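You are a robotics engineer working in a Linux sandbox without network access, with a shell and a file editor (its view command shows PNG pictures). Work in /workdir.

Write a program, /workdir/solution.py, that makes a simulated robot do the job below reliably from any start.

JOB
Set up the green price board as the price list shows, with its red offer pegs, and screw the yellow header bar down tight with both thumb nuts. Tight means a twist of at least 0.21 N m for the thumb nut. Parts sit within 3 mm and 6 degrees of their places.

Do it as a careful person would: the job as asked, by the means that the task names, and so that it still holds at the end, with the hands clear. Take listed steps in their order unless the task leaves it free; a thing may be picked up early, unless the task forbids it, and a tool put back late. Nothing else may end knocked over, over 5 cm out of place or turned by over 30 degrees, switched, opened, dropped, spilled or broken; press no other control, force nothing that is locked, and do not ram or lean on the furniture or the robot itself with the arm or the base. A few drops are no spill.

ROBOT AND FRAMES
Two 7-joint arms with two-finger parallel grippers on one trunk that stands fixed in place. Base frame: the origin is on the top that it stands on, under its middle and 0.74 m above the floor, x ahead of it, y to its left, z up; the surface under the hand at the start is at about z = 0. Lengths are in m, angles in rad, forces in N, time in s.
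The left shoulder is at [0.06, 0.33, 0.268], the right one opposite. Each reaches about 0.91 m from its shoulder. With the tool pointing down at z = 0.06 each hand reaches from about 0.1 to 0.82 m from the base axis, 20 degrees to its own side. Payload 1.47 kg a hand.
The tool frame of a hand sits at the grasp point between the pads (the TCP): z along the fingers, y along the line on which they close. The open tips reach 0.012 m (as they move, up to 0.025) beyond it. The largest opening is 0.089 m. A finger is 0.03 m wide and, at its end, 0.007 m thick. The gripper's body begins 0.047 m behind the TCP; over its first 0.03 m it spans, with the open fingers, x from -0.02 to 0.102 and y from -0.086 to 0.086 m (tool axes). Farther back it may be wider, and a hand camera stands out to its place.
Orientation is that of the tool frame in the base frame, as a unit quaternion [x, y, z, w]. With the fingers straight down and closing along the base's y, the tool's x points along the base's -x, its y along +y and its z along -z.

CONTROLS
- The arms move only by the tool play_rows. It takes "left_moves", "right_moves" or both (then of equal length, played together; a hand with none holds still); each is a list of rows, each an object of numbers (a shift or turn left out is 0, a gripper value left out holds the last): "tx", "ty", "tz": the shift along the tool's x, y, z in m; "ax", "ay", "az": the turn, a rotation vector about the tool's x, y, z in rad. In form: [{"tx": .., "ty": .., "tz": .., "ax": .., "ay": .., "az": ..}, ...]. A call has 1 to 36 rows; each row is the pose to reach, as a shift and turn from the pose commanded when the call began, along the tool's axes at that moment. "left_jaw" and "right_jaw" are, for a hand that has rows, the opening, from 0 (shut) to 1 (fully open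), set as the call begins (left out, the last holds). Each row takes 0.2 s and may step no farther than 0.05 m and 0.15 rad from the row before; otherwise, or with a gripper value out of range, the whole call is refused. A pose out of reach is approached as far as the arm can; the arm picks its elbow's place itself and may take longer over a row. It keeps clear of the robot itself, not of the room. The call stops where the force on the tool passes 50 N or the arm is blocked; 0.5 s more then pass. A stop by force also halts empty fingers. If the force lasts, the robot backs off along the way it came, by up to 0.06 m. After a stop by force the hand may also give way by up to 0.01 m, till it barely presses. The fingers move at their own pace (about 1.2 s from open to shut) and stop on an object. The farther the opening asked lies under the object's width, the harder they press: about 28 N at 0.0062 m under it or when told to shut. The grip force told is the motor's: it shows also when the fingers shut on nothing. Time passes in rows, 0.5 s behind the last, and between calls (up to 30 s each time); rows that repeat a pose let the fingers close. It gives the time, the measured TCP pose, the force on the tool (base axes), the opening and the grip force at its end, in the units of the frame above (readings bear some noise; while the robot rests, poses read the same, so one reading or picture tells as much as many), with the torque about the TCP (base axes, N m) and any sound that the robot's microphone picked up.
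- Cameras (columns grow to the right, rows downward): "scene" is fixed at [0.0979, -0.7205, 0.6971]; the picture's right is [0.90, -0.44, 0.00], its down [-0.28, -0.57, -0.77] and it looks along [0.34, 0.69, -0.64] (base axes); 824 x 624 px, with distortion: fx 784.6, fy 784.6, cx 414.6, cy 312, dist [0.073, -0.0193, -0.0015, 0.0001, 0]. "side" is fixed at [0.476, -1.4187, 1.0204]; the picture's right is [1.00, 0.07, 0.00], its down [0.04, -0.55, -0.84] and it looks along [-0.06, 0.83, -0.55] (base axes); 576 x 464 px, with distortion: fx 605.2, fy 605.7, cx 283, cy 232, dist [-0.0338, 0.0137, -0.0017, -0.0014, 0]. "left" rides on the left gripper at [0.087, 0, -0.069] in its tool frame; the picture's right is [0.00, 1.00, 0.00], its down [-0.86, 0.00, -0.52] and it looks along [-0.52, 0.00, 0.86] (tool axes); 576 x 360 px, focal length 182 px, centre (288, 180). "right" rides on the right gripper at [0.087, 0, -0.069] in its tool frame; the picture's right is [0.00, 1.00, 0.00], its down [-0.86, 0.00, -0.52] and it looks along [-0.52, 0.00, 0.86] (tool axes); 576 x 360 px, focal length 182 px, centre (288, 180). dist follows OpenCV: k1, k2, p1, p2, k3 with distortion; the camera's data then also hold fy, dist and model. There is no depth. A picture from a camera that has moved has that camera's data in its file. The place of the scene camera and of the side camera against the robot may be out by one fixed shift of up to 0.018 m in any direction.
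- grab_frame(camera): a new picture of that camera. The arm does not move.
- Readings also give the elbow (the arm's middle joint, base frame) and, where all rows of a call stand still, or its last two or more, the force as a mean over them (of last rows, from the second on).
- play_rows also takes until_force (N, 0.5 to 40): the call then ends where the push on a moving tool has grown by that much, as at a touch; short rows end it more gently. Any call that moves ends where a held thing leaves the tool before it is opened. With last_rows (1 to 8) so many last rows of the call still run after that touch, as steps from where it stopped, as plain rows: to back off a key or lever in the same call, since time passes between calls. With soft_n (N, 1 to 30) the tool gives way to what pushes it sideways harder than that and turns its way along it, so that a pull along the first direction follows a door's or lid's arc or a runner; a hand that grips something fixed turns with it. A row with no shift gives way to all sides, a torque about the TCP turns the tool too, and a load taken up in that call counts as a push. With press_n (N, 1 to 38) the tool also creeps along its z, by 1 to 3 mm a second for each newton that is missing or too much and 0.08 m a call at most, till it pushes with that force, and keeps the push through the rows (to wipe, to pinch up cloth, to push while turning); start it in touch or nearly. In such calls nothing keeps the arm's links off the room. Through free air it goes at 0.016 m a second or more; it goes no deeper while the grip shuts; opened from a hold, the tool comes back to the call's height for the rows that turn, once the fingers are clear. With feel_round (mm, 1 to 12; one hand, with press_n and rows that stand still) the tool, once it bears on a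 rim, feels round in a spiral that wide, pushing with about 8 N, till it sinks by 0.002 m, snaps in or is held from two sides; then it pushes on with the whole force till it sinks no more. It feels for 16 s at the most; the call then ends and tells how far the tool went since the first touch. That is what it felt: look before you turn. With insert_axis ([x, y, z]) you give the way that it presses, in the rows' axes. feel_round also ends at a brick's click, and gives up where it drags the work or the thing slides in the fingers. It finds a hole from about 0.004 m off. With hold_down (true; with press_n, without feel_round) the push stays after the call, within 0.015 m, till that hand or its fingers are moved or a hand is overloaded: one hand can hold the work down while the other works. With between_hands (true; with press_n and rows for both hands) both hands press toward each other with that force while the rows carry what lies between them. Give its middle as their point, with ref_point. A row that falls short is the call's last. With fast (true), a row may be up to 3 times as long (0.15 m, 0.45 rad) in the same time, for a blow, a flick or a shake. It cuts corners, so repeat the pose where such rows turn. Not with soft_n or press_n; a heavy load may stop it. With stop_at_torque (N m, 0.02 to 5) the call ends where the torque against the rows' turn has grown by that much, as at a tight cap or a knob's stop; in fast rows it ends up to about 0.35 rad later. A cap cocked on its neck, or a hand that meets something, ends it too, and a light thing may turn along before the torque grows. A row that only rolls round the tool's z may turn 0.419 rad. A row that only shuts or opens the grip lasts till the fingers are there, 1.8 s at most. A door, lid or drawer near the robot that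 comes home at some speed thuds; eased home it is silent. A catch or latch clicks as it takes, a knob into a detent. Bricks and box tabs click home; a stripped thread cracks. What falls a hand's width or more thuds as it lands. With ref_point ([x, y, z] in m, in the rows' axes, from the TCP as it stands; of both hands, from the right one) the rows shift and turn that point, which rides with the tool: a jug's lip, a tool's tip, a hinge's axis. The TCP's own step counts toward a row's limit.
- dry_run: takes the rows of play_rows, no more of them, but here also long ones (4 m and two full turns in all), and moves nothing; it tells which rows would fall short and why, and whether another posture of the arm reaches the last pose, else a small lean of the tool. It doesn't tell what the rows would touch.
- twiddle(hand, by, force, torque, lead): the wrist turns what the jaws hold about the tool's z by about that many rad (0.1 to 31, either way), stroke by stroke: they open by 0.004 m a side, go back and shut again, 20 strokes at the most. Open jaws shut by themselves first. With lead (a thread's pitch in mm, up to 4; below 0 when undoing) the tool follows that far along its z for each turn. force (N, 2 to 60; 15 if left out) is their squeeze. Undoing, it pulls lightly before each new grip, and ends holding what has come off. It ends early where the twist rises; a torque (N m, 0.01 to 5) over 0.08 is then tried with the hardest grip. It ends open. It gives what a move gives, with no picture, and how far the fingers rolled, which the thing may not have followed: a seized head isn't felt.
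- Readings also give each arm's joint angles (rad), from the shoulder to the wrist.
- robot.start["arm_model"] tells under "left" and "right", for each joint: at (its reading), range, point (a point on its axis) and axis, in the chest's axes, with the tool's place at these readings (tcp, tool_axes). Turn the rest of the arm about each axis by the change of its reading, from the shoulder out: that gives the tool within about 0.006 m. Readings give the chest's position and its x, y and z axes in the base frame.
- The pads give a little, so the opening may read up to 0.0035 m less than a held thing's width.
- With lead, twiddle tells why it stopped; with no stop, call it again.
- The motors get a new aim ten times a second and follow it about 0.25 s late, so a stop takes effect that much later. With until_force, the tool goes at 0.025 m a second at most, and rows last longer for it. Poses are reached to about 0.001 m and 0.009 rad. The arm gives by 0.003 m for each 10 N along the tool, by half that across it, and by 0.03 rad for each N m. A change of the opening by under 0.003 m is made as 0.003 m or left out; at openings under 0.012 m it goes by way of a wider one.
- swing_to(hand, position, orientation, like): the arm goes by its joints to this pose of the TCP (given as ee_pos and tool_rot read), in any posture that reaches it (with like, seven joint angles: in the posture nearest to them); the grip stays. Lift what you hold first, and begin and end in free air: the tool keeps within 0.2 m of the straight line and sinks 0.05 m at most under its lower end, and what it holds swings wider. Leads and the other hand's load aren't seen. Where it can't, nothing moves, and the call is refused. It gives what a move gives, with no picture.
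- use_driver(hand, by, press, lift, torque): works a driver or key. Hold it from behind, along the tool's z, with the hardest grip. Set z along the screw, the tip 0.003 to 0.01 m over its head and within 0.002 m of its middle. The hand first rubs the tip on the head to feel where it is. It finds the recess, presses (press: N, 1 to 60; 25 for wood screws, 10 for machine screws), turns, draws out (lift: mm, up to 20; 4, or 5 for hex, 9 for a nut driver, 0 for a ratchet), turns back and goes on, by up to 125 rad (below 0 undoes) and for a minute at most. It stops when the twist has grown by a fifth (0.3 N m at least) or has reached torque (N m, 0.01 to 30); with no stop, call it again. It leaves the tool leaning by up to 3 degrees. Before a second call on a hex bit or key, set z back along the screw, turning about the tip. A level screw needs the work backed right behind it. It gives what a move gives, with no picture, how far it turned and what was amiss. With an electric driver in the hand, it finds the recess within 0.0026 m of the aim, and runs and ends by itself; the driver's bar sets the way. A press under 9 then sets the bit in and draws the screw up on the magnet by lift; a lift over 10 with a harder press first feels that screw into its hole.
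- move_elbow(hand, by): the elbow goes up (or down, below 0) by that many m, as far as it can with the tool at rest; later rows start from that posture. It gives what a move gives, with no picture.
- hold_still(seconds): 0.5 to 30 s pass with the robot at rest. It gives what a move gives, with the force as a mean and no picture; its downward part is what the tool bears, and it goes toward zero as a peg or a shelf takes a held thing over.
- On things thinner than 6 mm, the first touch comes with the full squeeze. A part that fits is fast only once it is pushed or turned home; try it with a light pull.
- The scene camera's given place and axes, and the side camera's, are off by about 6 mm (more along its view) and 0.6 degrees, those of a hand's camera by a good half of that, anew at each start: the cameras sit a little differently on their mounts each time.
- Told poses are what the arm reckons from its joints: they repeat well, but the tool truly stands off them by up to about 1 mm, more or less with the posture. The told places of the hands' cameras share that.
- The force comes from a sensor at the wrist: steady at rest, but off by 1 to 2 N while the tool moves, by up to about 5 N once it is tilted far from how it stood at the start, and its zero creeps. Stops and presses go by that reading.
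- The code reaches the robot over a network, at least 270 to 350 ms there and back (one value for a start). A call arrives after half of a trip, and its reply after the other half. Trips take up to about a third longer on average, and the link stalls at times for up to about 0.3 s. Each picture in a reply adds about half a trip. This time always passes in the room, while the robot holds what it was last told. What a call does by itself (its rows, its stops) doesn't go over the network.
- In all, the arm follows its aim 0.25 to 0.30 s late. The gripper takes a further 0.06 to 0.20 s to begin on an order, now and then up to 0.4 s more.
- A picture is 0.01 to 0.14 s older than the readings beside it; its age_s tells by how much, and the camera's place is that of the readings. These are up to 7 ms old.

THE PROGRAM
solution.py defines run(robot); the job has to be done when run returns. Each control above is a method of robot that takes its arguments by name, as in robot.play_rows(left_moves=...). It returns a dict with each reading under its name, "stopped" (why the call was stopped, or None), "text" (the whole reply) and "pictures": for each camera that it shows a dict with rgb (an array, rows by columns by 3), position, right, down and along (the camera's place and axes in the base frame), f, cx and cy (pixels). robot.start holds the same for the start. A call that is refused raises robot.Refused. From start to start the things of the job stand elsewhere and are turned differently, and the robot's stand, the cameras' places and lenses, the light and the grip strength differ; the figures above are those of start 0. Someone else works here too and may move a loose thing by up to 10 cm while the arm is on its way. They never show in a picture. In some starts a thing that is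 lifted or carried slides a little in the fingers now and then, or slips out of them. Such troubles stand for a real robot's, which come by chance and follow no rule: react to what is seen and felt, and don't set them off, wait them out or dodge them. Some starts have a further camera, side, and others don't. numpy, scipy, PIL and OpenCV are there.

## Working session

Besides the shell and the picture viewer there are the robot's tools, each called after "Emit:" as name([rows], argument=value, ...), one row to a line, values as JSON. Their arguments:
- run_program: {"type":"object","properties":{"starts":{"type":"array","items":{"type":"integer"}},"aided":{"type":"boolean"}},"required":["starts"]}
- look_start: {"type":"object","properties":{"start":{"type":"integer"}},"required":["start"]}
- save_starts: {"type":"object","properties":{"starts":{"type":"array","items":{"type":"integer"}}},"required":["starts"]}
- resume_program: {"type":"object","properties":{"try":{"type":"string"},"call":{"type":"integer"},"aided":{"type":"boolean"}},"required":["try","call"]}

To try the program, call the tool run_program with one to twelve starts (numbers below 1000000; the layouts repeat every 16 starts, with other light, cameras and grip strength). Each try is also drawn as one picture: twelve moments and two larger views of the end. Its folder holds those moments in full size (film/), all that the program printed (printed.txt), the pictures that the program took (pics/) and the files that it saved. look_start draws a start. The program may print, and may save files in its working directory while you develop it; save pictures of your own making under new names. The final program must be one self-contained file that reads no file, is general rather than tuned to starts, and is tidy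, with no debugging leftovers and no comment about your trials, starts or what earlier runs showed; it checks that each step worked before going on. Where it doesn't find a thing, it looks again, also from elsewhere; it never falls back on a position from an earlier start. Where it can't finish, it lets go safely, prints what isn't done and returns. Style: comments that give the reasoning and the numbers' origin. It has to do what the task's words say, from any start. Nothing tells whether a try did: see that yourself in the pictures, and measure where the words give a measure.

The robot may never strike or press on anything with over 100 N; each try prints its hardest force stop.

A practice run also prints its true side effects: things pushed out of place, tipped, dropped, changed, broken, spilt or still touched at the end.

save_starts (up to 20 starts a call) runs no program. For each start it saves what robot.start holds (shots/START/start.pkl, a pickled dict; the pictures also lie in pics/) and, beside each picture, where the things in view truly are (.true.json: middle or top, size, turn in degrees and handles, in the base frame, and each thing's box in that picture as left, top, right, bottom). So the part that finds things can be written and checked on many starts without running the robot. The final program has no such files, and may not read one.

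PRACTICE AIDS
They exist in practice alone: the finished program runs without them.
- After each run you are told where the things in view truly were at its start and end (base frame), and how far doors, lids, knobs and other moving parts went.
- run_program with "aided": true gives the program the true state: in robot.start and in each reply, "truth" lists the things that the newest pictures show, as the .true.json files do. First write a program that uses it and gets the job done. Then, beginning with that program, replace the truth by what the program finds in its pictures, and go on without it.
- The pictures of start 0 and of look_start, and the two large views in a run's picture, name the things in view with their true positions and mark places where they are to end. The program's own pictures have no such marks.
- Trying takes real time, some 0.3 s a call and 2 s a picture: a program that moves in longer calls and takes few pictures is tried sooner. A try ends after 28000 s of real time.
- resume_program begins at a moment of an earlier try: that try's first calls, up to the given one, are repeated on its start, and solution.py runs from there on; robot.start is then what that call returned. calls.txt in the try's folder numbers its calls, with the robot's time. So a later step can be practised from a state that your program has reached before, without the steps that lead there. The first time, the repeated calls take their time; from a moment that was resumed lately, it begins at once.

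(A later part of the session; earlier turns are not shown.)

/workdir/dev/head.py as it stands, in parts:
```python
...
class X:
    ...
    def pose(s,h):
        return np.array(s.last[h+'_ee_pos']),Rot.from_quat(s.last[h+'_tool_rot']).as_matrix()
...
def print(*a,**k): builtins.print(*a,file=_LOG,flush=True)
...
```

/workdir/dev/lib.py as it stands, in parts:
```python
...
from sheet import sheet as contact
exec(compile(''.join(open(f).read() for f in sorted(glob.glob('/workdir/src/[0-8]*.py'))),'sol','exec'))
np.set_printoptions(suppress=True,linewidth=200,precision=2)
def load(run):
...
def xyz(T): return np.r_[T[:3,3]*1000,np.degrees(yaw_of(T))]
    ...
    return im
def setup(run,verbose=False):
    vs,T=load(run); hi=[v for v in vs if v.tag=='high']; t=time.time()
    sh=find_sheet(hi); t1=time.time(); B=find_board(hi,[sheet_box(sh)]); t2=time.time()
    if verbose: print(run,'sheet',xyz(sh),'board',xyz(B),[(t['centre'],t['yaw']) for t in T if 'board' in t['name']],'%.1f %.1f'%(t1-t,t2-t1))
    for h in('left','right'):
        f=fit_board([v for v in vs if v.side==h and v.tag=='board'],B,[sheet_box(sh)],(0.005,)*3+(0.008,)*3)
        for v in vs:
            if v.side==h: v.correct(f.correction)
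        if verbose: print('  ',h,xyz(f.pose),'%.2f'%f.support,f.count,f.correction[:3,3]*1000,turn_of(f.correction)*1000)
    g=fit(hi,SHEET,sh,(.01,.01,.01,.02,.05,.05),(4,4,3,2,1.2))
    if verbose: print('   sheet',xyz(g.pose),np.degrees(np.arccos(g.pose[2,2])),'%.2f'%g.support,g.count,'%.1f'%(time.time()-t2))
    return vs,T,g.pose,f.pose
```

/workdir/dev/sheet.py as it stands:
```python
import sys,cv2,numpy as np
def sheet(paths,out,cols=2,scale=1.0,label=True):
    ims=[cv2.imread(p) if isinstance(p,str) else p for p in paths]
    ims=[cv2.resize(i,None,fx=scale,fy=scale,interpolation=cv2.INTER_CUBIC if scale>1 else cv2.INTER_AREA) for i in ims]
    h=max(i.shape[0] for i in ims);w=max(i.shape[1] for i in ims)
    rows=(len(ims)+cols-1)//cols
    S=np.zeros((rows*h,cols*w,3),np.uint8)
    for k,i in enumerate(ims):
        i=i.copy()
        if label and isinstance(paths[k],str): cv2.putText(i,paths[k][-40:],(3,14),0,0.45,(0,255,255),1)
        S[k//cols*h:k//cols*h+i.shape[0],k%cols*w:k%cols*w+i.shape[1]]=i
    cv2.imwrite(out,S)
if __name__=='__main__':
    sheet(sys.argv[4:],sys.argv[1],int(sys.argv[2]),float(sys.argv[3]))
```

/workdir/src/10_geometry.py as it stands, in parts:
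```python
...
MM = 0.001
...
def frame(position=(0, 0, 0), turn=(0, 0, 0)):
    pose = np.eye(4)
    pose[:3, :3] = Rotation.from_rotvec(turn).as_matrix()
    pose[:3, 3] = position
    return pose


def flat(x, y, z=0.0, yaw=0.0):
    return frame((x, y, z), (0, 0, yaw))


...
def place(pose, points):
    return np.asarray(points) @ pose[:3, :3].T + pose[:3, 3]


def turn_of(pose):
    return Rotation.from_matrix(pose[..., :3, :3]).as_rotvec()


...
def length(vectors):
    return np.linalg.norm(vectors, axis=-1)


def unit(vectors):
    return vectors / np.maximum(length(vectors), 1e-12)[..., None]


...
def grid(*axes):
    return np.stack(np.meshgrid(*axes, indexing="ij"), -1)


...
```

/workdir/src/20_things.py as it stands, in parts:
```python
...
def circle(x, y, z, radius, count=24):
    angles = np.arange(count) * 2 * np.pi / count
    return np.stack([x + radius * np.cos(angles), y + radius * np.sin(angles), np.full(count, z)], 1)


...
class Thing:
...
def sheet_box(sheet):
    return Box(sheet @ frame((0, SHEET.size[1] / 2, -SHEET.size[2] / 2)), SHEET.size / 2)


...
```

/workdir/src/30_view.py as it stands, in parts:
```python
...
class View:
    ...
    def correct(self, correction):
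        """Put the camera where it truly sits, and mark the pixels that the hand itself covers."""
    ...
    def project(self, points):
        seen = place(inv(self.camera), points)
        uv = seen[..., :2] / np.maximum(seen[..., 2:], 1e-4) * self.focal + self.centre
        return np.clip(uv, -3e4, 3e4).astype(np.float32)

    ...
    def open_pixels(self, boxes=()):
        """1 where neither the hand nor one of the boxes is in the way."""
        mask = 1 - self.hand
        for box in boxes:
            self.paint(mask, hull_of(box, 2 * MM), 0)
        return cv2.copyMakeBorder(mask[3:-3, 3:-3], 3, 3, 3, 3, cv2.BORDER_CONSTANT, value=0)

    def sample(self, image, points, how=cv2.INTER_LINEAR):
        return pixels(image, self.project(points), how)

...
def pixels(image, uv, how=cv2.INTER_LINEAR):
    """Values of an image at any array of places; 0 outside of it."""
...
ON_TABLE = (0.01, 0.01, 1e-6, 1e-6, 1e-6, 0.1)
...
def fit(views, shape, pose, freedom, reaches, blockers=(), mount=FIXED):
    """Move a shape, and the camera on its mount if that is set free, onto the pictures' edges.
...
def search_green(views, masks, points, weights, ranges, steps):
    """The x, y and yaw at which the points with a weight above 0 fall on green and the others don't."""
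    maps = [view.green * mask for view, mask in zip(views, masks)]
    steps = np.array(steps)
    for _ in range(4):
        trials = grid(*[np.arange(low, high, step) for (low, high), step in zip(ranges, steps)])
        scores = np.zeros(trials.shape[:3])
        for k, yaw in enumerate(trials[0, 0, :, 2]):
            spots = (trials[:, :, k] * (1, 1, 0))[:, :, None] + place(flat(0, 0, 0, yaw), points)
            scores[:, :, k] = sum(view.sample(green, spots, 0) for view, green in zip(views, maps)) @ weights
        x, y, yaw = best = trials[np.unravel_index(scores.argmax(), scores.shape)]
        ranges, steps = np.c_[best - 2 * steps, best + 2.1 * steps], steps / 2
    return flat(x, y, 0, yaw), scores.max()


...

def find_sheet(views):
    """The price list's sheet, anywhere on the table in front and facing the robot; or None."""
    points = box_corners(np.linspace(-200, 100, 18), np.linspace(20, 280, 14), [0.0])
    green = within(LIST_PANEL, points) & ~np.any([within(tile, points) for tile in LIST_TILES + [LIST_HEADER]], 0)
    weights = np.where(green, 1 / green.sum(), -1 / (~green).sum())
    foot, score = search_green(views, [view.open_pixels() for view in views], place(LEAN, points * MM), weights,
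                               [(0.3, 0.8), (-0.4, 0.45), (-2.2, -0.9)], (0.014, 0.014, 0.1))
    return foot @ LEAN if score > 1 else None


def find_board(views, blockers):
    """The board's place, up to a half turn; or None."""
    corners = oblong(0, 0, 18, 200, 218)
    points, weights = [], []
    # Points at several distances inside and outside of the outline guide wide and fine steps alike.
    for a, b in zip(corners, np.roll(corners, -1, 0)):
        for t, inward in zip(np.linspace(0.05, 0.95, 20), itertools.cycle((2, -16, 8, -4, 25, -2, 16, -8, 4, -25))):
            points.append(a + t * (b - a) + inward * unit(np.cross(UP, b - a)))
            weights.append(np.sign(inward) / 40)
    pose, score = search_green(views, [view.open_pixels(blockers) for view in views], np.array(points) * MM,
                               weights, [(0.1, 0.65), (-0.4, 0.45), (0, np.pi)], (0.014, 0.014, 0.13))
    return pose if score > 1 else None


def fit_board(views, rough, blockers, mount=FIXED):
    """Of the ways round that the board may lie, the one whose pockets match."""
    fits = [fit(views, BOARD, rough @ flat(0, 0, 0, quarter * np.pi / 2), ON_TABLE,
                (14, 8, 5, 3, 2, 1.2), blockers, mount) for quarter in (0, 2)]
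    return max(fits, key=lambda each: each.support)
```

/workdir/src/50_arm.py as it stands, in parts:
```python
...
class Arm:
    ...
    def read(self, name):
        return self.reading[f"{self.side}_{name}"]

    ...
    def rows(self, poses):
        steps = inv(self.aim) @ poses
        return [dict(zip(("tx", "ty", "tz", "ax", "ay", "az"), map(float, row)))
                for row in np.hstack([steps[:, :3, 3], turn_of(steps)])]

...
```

```bash
cd /workdir && python - <<'E'
s=open('src/30_view.py').read()
s=s.replace('def find_sheet(views):','def find_sheet(views, board):')
s=s.replace('''    foot, score = search_green(views, [view.open_pixels() for view in views], place(LEAN, points * MM), weights,''','''    masks = [view.open_pixels([Thing("board", BOARD, board).box()]) for view in views]
    foot, score = search_green(views, masks, place(LEAN, points * MM), weights,''')
s=s.replace('def find_board(views, blockers):','def find_board(views):').replace('[view.open_pixels(blockers) for view in views], np.array(points) * MM','[view.open_pixels() for view in views], np.array(points) * MM')
s=s.replace("    return flat(x, y, 0, yaw), scores.max()","    if DEBUG: print('   green score', scores.max())\n    return flat(x, y, 0, yaw), scores.max()")
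open('src/30_view.py','w').write(s)
s=open('dev/lib.py').read()
a=s.index('def setup')
s=s[:a].replace("exec(compile","DEBUG=False\nexec(compile")+'''def setup(run,verbose=False):
    import os
    vs,T=load(run); hi=[v for v in vs if v.tag=='high']; t=time.time(); cf=f'/workdir/runs/{run}/setup.pkl'
    if os.path.exists(cf) and not verbose:
        C,sh,B=pickle.load(open(cf,'rb'))
        for v in vs: v.correct(C[v.side])
        return vs,T,sh,B
    B=find_board(hi); t1=time.time(); sh=find_sheet(hi,B); t2=time.time(); C={}
    if verbose: print(run,'sheet',xyz(sh),'board',xyz(B),[(t['centre'],t['yaw']) for t in T if 'board' in t['name']],'%.1f %.1f'%(t1-t,t2-t1))
    for h in('left','right'):
        f=fit_board([v for v in vs if v.side==h and v.tag in('board','side')],B,[sheet_box(sh)],(0.002,)*3+(0.002,)*3); C[h]=f.correction
        for v in vs:
            if v.side==h: v.correct(f.correction)
        if verbose: print('  ',h,xyz(f.pose),'%.2f'%f.support,f.count,f.correction[:3,3]*1000,turn_of(f.correction)*1000)
    g=fit(hi,SHEET,sh,(.01,.01,.01,.02,.05,.05),(4,4,3,2,1.2))
    if verbose: print('   sheet',xyz(g.pose),np.degrees(np.arccos(g.pose[2,2])),'%.2f'%g.support,g.count,'%.1f'%(time.time()-t2))
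    pickle.dump((C,g.pose,f.pose),open(cf,'wb'))
    return vs,T,g.pose,f.pose
RUNS=['017_start0','017_start1','017_start3','017_start10']
'''
open('dev/lib.py','w').write(s)
E
cat > /tmp/t.py <<'E'
import sys; sys.path.insert(0,"/workdir/dev")
import lib
from lib import *
lib.DEBUG=True
ims=[]
for r in RUNS:
    vs,T,sh,B=setup(r,True)
    P=grid(np.arange(300,0,-.75),np.arange(-210,60,.75))[...,::-1]; P=np.dstack([P,0*P[...,0]])*MM
    for k in (0,3):
        v=vs[k]; im=v.sample(v.rgb,place(sh,P)); im=np.ascontiguousarray(im[...,::-1].astype(np.uint8))
        for p in SHEET.points*1000: cv2.circle(im,(int((p[0]+210)/.75),int((300-p[1])/.75)),1,(255,0,255),-1)
        ims.append(im)
contact(ims,'view/a.png',4)
print(T[:3])
E
python /tmp/t.py
```

```text
   green score 7.2407899335026755
   green score 2.8117000428856254
017_start0 sheet [522.25  18.25   0.   -88.81] board [383.5   27.     0.    82.86] [([0.387, 0.027, 0.023], 83.0)] 4.4 5.5
   left [385.61  27.92  -0.    82.82] 0.96 3026 [2.   1.29 2.49] [-0.41 -2.25  2.99]
   right [386.    28.    -0.    82.71] 0.99 2976 [-0.15  0.63 -0.8 ] [-4.56 -6.16  2.08]
   sheet [526.91  16.94   0.87 -89.28] 59.87475045886817 0.96 1328 0.9
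   green score 6.43925069719553
   green score 2.196499900033491
017_start1 sheet [522.25 196.75   0.   -88.09] board [348.5  182.75   0.    89.38] [([0.348, 0.188, 0.023], -90.0)] 2.0 4.6
   left [348.31 186.97   0.   -90.35] 0.98 4182 [1.23 2.85 6.88] [ 3.33 -0.3   0.62]
   right [348.71 186.19  -0.   -90.29] 0.99 2790 [ 0.69  2.19 -3.48] [-4.61 -0.46 -2.82]
   sheet [525.71 204.38   1.42 -88.65] 59.98777506611087 0.96 1225 0.9
   green score 6.843152508139611
   green score 3.1443083686133226
017_start3 sheet [525.75 -30.75   0.   -88.81] board [257.5   14.75   0.   101.49] [([0.256, 0.015, 0.023], -78.0)] 2.3 4.1
   left [256.96  14.87  -0.   -78.25] 0.98 3645 [-2.07  1.   -0.37] [-0.97  2.38 -4.52]
   right [257.29  14.29  -0.   -78.23] 0.99 3546 [ 2.02 -0.   -0.1 ] [-3.43 -7.04  1.37]
   sheet [527.31 -30.06   0.69 -89.88] 59.83652695054323 0.94 1244 1.1
   green score 7.275711062550545
   green score 2.9528037714047564
017_start10 sheet [515.25 -64.     0.   -87.38] board [345.   -55.25   0.    87.52] [([0.346, -0.056, 0.023], -93.0)] 2.8 5.3
   left [345.23 -55.79  -0.   -92.52] 0.92 3063 [-0.12  0.19 -2.03] [-1.71 -0.04 -0.6 ]
   right [345.06 -56.44   0.   -92.47] 0.99 3582 [ 1.31 -1.41  2.55] [ 3.85 -3.84 -1.56]
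   sheet [516.57 -63.78   0.8  -88.1 ] 59.87557849961299 0.86 1289 1.2
[{'name': 'price board', 'centre': [0.346, -0.056, 0.023], 'size': [0.2, 0.218, 0.045], 'yaw': -93.0, 'tilt': 0, 'foot_top_z': [0.0, 0.045]}, {'name': 'pine name block', 'centre': [0.339, -0.222, 0.016], 'size': [0.056, 0.03, 0.032], 'yaw': -77.0, 'tilt': 0, 'foot_top_z': [0.0, 0.032]}, {'name': 'number one block', 'centre': [0.399, 0.161, 0.016], 'size': [0.026, 0.03, 0.032], 'yaw': -92.0, 'tilt': 0, 'foot_top_z': [0.0, 0.032]}]
```

View /workdir/view/a.png

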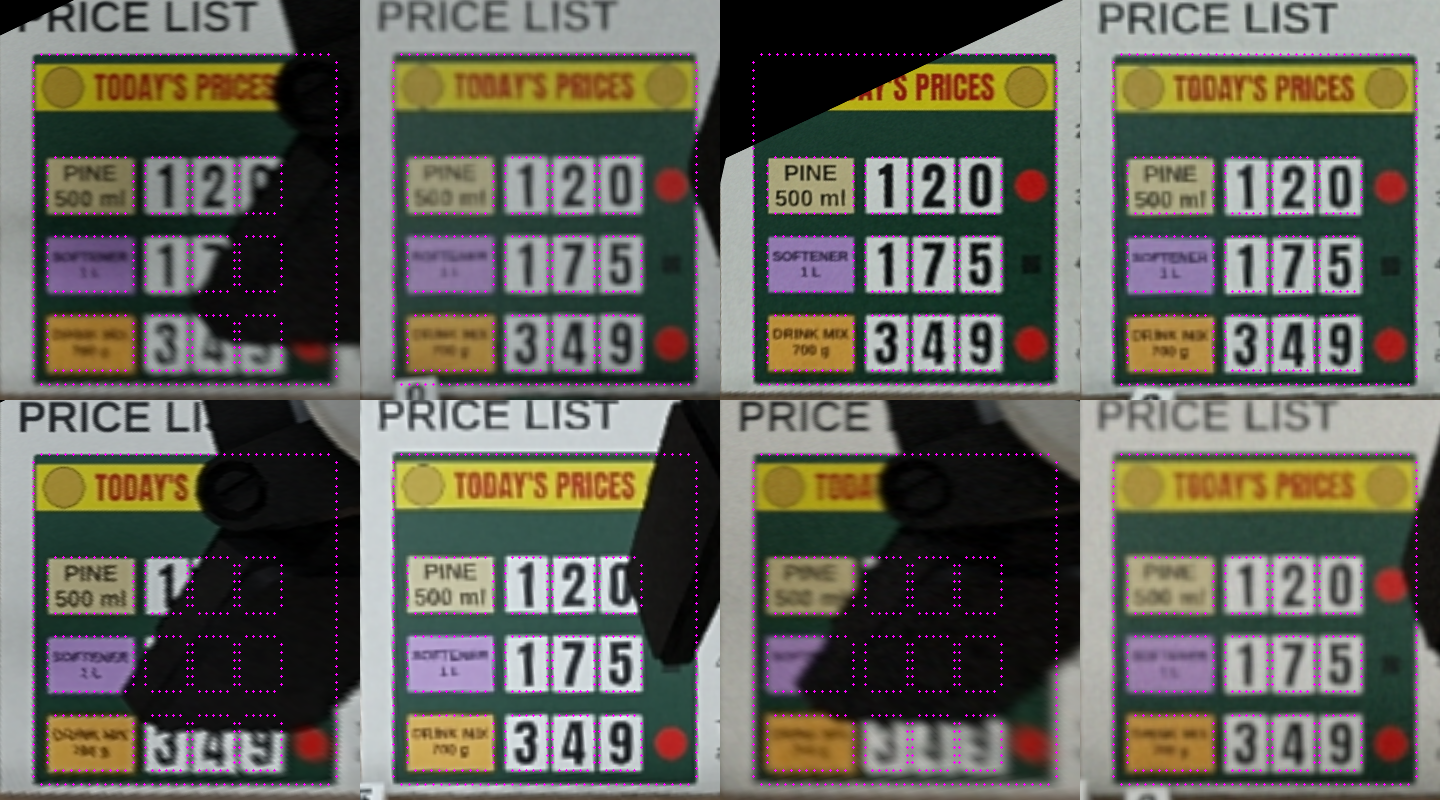

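```bash
cd /workdir && sed -i "/if DEBUG: print('   green score'/d" src/30_view.py && cat > dev/faces.py <<'E'
import sys; sys.path.insert(0,"/workdir/dev")
from lib import *
FACE=frame((0,0,.026),(np.arctan(12/30),0,0))
def load6(run):
    vs,T=load(run); b=[t for t in T if 'board' in t['name']][0]; B=flat(*b['centre'][:2],0,np.radians(b['yaw']))
    for h in('left','right'):
        f=fit_board([v for v in vs if v.side==h and v.tag=='board'],B,[],(0.002,)*3+(0.001,)*3); print(run,h,f.support)
        for v in vs:
            if v.side==h: v.correct(f.correction)
    return vs,T,None,f.pose
if __name__=='__main__':
  out={}
  for r in ['006_start8','006_start24']+RUNS:
    vs,T,sh,B=load6(r) if r<'01' else setup(r)
    for t in T:
        n=t['name']; 
        if 'block' in n: shape=NAME if 'name' in n else NUMBER; F=FACE
        elif 'bar' in n: shape=BAR; F=frame((0,0,.012))
        else: continue
        P=flat(*t['centre'][:2],0,np.radians(t['yaw'])); w=shape.size[0]*1000
        G=grid(np.arange(18,-18.1,-.5),np.arange(-w/2-2,w/2+2.1,.5))[...,::-1]; G=np.dstack([G,0*G[...,0]])*MM
        for v in vs:
            d=v.eye-(P@F)[:3,3]; q=(unit(d)@(P@F)[:3,2])
            uv=v.project(place(P@F,G)); 
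            if q<.6 or pixels(v.open_pixels([sheet_box(sh)] if sh is not None else []),uv,0).min()==0: continue
            res=length(uv[0,0]-uv[-1,0])/36
            if res<0.8: continue
            f=fit([v],shape,P,ON_TABLE,(3,2,1.2))
            if f.support<.7: continue
            out.setdefault(n,[]).append((res,r,v.sample(v.rgb,place(f.pose@F,G),cv2.INTER_CUBIC)))
  pickle.dump(out,open('/workdir/dev/faces.pkl','wb'))
  for n,L in out.items(): print(n,len(L),np.round(sorted([l[0] for l in L])[::-1][:6],2))
E
python dev/faces.py; cat > /tmp/t.py <<'E'
import sys; sys.path.insert(0,"/workdir/dev")
from lib import *
out=pickle.load(open('dev/faces.pkl','rb')); rows=[]
for n,L in sorted(out.items()):
    L=sorted(L,key=lambda l:-l[0])[:6]; ims=[l[2] for l in L]; ims=[np.mean(ims,0)]+ims[:(3 if 'bar' not in n else 0)]
    rows.append(np.clip(np.hstack(ims)[...,::-1],0,255).astype(np.uint8))
contact(rows,'view/a.png',3,1.2)
E
python /tmp/t.py
```

```text
Traceback (most recent call last):
  File "/workdir/dev/faces.py", line 14, in <module>
    vs,T,sh,B=load6(r) if r<'01' else setup(r)
              ~~~~~^^^
  File "/workdir/dev/faces.py", line 5, in load6
    vs,T=load(run); b=[t for t in T if 'board' in t['name']][0]; B=flat(*b['centre'][:2],0,np.radians(b['yaw']))
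                      ~~~~~~~~~~~~~~~~~~~~~~~~~~~~~~~~~~~~~~^^^
IndexError: list index out of range
Traceback (most recent call last):
  File "/tmp/t.py", line 3, in <module>
    out=pickle.load(open('dev/faces.pkl','rb')); rows=[]
                    ~~~~^^^^^^^^^^^^^^^^^^^^^^
FileNotFoundError: [Errno 2] No such file or directory: 'dev/faces.pkl'
```

View /workdir/view/a.png

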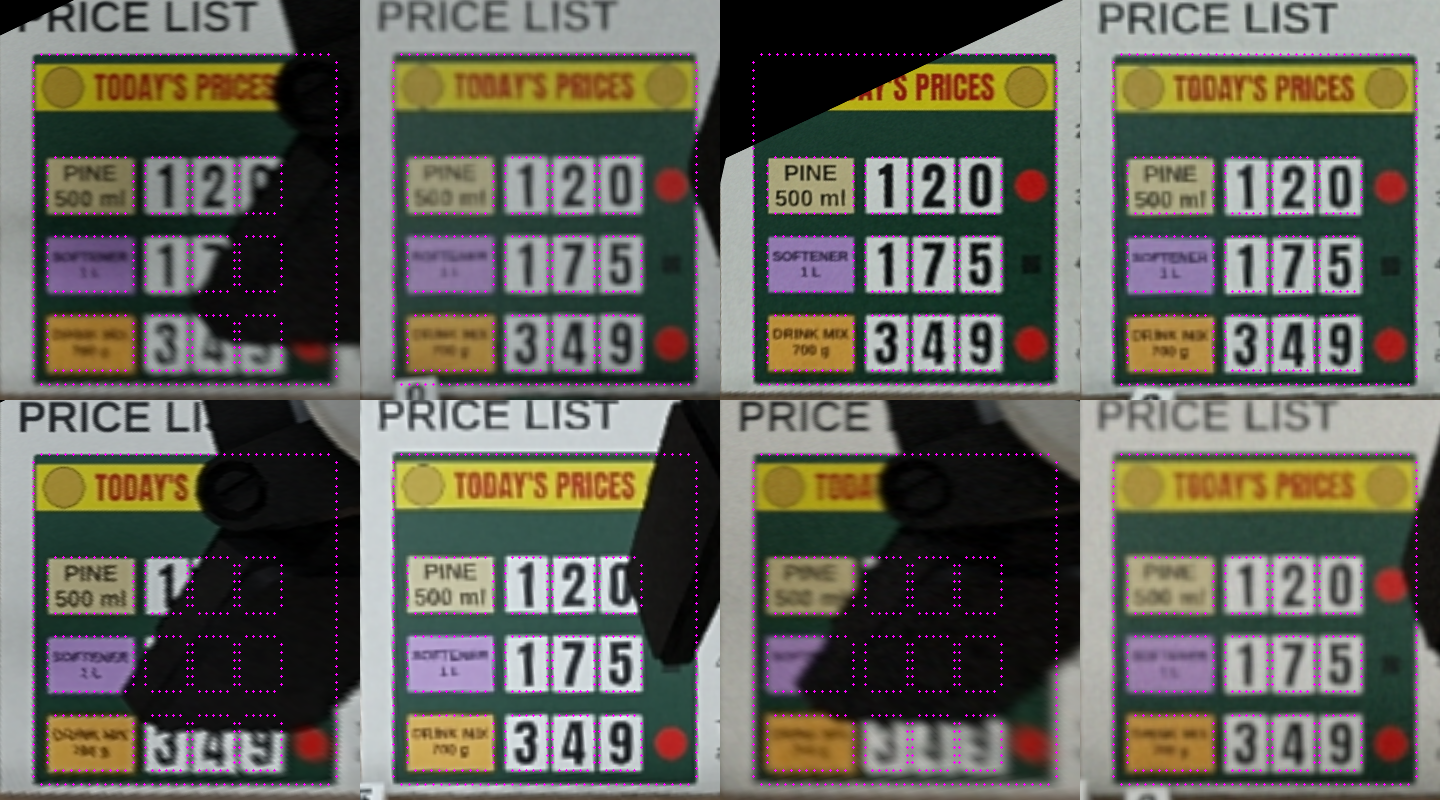

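```bash
cd /workdir && ls shots/8 shots/8/pics && cat >> dev/lib.py <<'E'
def truth(start):
    T={}
    for f in glob.glob(f'/workdir/shots/{start%16}/**/*.true.json',recursive=True):
        J=json.load(open(f)); J=J if isinstance(J,list) else J.get('things',J)
        for t in J: T[(t['name'],tuple(t['centre']))]=t
    return list(T.values())
E
sed -i "s/    vs,T=load(run); b=/    vs,T=load(run); T=truth(8); b=/" dev/faces.py; python dev/faces.py && python /tmp/t.py
```

```text
shots/8:
pics
start.pkl

shots/8/pics:
000_left.json
000_left.png
000_left.true.json
000_right.json
000_right.png
000_right.true.json
000_scene.json
000_scene.png
000_scene.true.json
000_side.json
000_side.png
000_side.true.json
006_start8 left 0.981110343238885
006_start8 right 0.9930859645079512
006_start24 left 0.9792011344835736
006_start24 right 0.9829467939972715
pine name block 32 [2.21 1.93 1.85 1.65 1.55 1.5 ]
number one block 71 [1.99 1.9  1.75 1.71 1.59 1.58]
number two block 13 [1.66 1.55 1.39 1.31 1.19 1.15]
number zero block 23 [1.68 1.65 1.56 1.55 1.5  1.5 ]
softener name block 28 [2.47 1.57 1.57 1.48 1.46 1.45]
number seven block 4 [1.29 1.2  1.05 0.98]
number five block 18 [1.8  1.75 1.65 1.64 1.38 1.3 ]
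drink mix name block 7 [1.6  1.59 1.46 1.33 1.21 1.01]
number three block 14 [1.3  1.29 1.24 1.21 1.19 1.17]
number four block 38 [2.01 1.99 1.91 1.88 1.84 1.56]
number nine block 3 [1.45 1.24 1.19]
header bar 10 [1.58 1.45 1.3  1.23 1.22 1.11]
```

View /workdir/view/a.png

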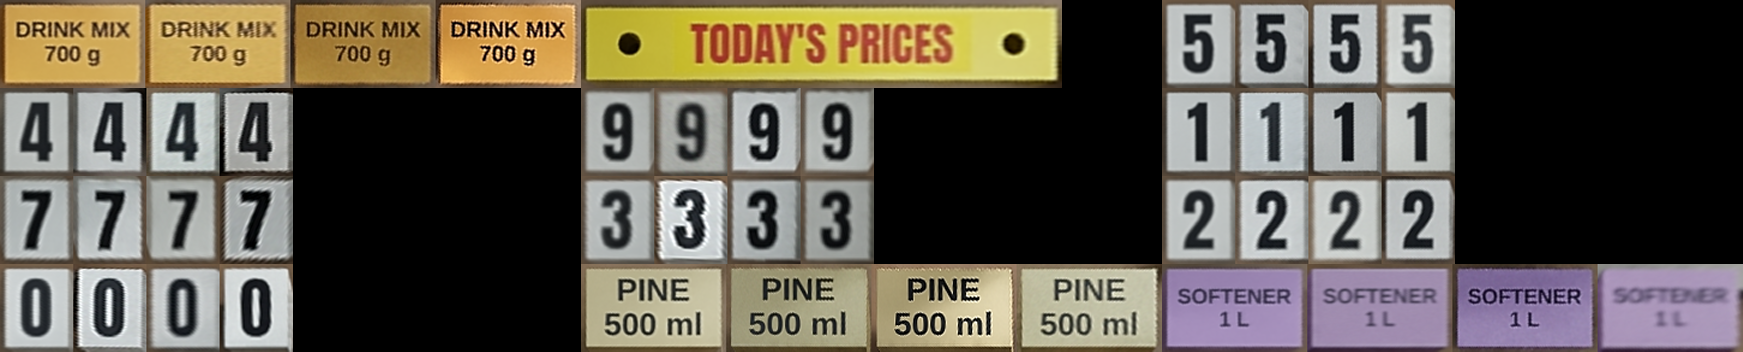

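```bash
cd /workdir && cat > dev/art.py <<'E'
import sys; sys.path.insert(0,"/workdir/dev")
from lib import *
out=pickle.load(open('/workdir/dev/faces.pkl','rb'))
import os
if os.path.exists('/workdir/dev/faces68.pkl'): out.update(pickle.load(open('/workdir/dev/faces68.pkl','rb')))
CELL=1.25
def art(n,cols,rows,k=8):
    L=sorted(out[n],key=lambda l:-l[0])[:k]; A=[]
    for l in L:
        g=(l[2]@np.float32([.35,.5,.15])).astype(np.float32); h,w=g.shape
        bg=np.percentile(g[8:-8,8:-8],75); lo=np.percentile(g[8:-8,8:-8],3); A.append(np.clip((bg-g)/(bg-lo),0,1).astype(np.float32))
    a=cv2.GaussianBlur(np.mean(A,0),(0,0),0.6); h,w=a.shape
    G=grid((np.arange(rows)-(rows-1)/2)*CELL*2+(h-1)/2,(np.arange(cols)-(cols-1)/2)*CELL*2+(w-1)/2)[...,::-1].astype(np.float32)
    a=pixels(a,G); a=np.clip((a-.12)/(np.percentile(a,98)-.12),0,1)
    return np.array(list(' .+#'))[np.round(a*3).astype(int)]
W='zero one two three four five six seven eight nine'.split()
D={}
for i,w in enumerate(W):
    if f'number {w} block' in out: D[i]=art(f'number {w} block',12,22)
D.setdefault(6,D[9][::-1,::-1]); D.setdefault(8,np.where(np.arange(12)<6,D[3][:,::-1],D[3]))
def block(arts): return '\n'.join('|'+'|'.join(''.join(a[r]) for a in arts)+'|' for r in range(len(arts[0])))
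txt='PRINTS = {\n'
txt+='    tuple("01234"): """\n'+block([D[i] for i in range(5)])+'""",\n'
txt+='    tuple("56789"): """\n'+block([D[i] for i in range(5,10)])+'""",\n'
txt+='    ("pine", "softener", "drink mix"): """\n'+block([art(n+' name block',c,20,6) for n,c in(('pine',34),('softener',38),('drink mix',40))])+'""",\n'
txt+='    ("bar",): """\n'+block([art('header bar',90,16,5)])+'"""}\n'
open('/workdir/dev/art.txt','w').write(txt); print(txt)
E
python dev/art.py
```

```text
PRINTS = {
    tuple("01234"): """
|            |            |            |            |            |
|   .+++.    |      ++.   |   ..++..   |   ..++..   |    ++++++  |
|  +######.  |     +##+   |  .######.  |  ++####+.  |    +#####  |
| .#######+  |   .+###+   | .+#######. | .#######+  |   .######  |
| +###++###. |  .#####+   | .###++###+ | +###++###. |   +######  |
| +##+  ###+ |  .#+###+   | +##+  +##+ | +##.  +##. |   +#++###  |
| ###+  +##+ |  .. ###+   | +##+  +##+ | .++.  +##. |   ##+.###  |
| ###+  +##+ |     ###+   | +##+  +##+ |      .+##. |  .##..###  |
| ###+  +##+ |     ###+   | .++.  +##+ |     .+##+. |  +## .###  |
| ###.  +##+ |     ###+   |      .###. |     +###.  |  +#+ .###  |
| ###.  +##+ |     ###+   |      +##+  |     +###.  | .##+ .###  |
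| ###.  +##+ |     ###+   |     .###.  |     .+##+  | .##. .###  |
| ###.  +##+ |     ###+   |    .+##+   |      .+##. | +##  .###  |
| +##+  +##+ |     ###+   |    +##+    | ...   +##. | +#+  .###  |
| +##+  +##+ |     ###+   |   +###.    | +#+.  +##. |.###..+###+ |
| +##+  +##+ |     ###+   |  .###.     |.+##.  +##. |.########## |
| +##+  ###+ |     ###+   |  +##+      | +##. .+##. |.########## |
| +###++###. |     ###+   | .###++..+. | +##+++###. |.++++++###+ |
| .#######+  |     ###+   | +########+ | .#######+  |      .###  |
|  +#####+.  |     ###+   | +########+ |  +#####+.  |      .###  |
|   ..++.    |     ++++   | .++++++++. |   ..++.    |      .+++  |
|            |            |            |            |            |""",
    tuple("56789"): """
|            |            |            |            |            |
| .++++++++. |   ......   | .......... |   ..++..   |    ....    |
| +########. |  .#####+.  | +########+ |  .+####+.  |  .+####+.  |
| +########. |  +######+. | +########+ |  +######+  |  +######+. |
| +##+.....  | .##+..+##. | .+++++###+ | .###++###. | .###++###. |
| .##+       | +##+  +##. |      .###. | .##+  +##. | .##+  +##+ |
| .##+       | +##.  .... |      +##+  | .##+  +##. | +##+  .##+ |
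| .###+##+.  | +##+       |     .###+  | .##+..+##. | +##+  .##+ |
| .#######+  | +##+       |     +###.  | .+##++##+. | +##+  +##+ |
| .###++###. | +##+++++.  |     +##+   |  .######.  | +##+  +##+ |
| .##+  +##+ | +#######+. |    .###.   |  .######.  | .###++###+ |
|  ..   +##+ | +###++###. |    +##+    |  +##++##+  | .+#######+ |
|       +##+ | +##+  +##+ |   .+##+    | .##+..+##. |  .+++++##+ |
| ...   +##+ | +##+  +##+ |   .###.    | .##+  +##. |       +##+ |
| +##.  +##+ | +##.  +##+ |   +###     | .##+  +##. |       +##+ |
| +##.  +##+ | +##.  +##+ |   +##+     | .##+  +##. | ....  .##+ |
| +##+  +##+ | +##+  +##. |  .###.     | .##+..+##. | .##+  +##+ |
| +###++###. | .###++###. |  .###.     | .###++###. | .##+..+##. |
| .#######+  | .+######+  |  +###.     |  +######+  | .+######+  |
|  +#####+.  |  .+####+.  |  +###      |  .+####+.  |  .+#####.  |
|   ..++.    |    ....    |  ++++      |    .++.    |   ......   |
|            |            |            |            |            |""",
    ("pine", "softener", "drink mix"): """
|     ..+..  .. ..   .  ....+.     |                                      |                                        |
|     +#++## +# +#.  #. #+++..     |                                      |                                        |
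|     ++  .# +# +##  #. #.         |                                      |  .    .                                |
|     ++  +# +# ++++ #. #+...      | ...  .+.  ..............    ... .... | +#+#..#++# # #+ +.#..#.  .#. #+.+ #..+ |
|     +####. +# +. # #. #++++      |+#+#.+#+#++#+++###+##+++#+.++##+.+#+#.| +. .#.+  #.# ##.+.++#.   .#+ #+.+ .#+  |
|     ++     +# +. ++#. #.         |+#+..#. +#+#.  .#. #+..+##.++#...+..++| ++  #.###. # +.++.+##.   .+++++.+  #+  |
|     +#     +# ++  ##. #+....     | .+#+#. .#+##+ .#. #++.++++#+#++.+### | ++ ++.+ +. # # +#.+..#   ..+#.+.# +++. |
|     .+     .+ ..  .+. .++++.     |++.#.#+.#+++   .#  #+..++.##+#...+..+.| +##+ .+  + + +  +.+. .+  ...+ ..+..  + |
|                                  | ++.  ++. ..    .  ++++.. ...+++..  ..|                                        |
|                                  |                                      |                                        |
|                                  |                                      |                                        |
|                               .. |               +.   ..                |           ++#.+##.++#.                 |
| +###+ .###  +##+              +. |              .#+   #.                |             + # ++# .+  .#+#           |
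| #.    #. #. #. #.    . .. ..  +. |               ++   +.                |            +. # ++# .+  +. #           |
| #++.  #  ++.#  ++    #++#++#. +. |               ++   +.                |            #  #.++#.+.  +..#           |
| ++.#+ #  ++.#  ++    #  #. ++ ++ |              .##.  ##++              |           .+  .#+ .#+    ++#           |
|    .# #  ++.#  +.    #  #. ++ +. |                      .               |                         .+++           |
| +. +# #. #. #. #.    #  #. ++ ++ |                                      |                          ..            |
| +###. .##+  +##+     #  #. ++ ++ |                                      |                                        |
|                                  |                                      |                                        |""",
    ("bar",): """
|                                                                                          |
| .+++++  .+++  .+++..   +.+.  +. .++.++  .++.      ..+..  ..+... ...  ...    ....   ...   |
| +#####.+####+ .#####. .####..##..#+.#+ .####.     +####. +####+ .#+ .+##+. .###+  +###+  |
| +####+.##++##..#++##+ .####. +#..#+ ++ +#++#+     ++++#+ .+++++..#+ ++++#+ .++++ .+++++. |
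|   +#.  ##..##..#+ +#+ .#++#. +#++#. ++ +#. ##.    ++..++..#. +#..#+ ++  ++ .+.   .+. ++. |
|  .##+  ##..##..#+ +#+ .#++#+ .##++. ++ +#+        +#. ++..#. +#..#. ++. ++ ++.   .++.    |
|   ##+ .##..##..#+ +#+ +#++#+ .+##+     .##+       +#..#+..+++++ .#. ++. .. .++..  +#+    |
|   ##+ .##..##..#+ +#+ +#+.#+  +##+      +##+      +#++#+ +++++. .#. ++.    .++#+  .+#+.  |
|   ##+ .##..##..#+ +#+ +#..#+  +##.       .##+     +#+##. +#+.++ .#. ++.    .++++   .+++  |
|  .##+ .##..##..#+ +#+ +#..#+  +##.     .. +##.    +#.    +#. ++ .#. ++. ++ .+.    . .++. |
|  .##+  ##..##..## +#+ +#++##. .##.     ##. ##.    +#.    +#+ ++ .#..++. ++ .+.   .#. ++. |
|  .##+  ##..##..#+ +#+.+#####. .##      +#. ##.    +#.    +#+ ++ .#..++. ++ .+.   .+. .+. |
|  .##+  ###### .#####+.##..##. .##      +#++#+     +#.    +#+ ++ .#+ ++++++ .++++..+++++. |
|  .##+  .####+ .#####..##  +#. .##.     .####+     +#.    +#+ +#..#+ .+##+. .#+++. ++##+  |
|   .+.   ....  .....  ...  ...  ..        ...      ..     ... ..  ..   ..   .....    .    |
|                                                                                          |"""}
```

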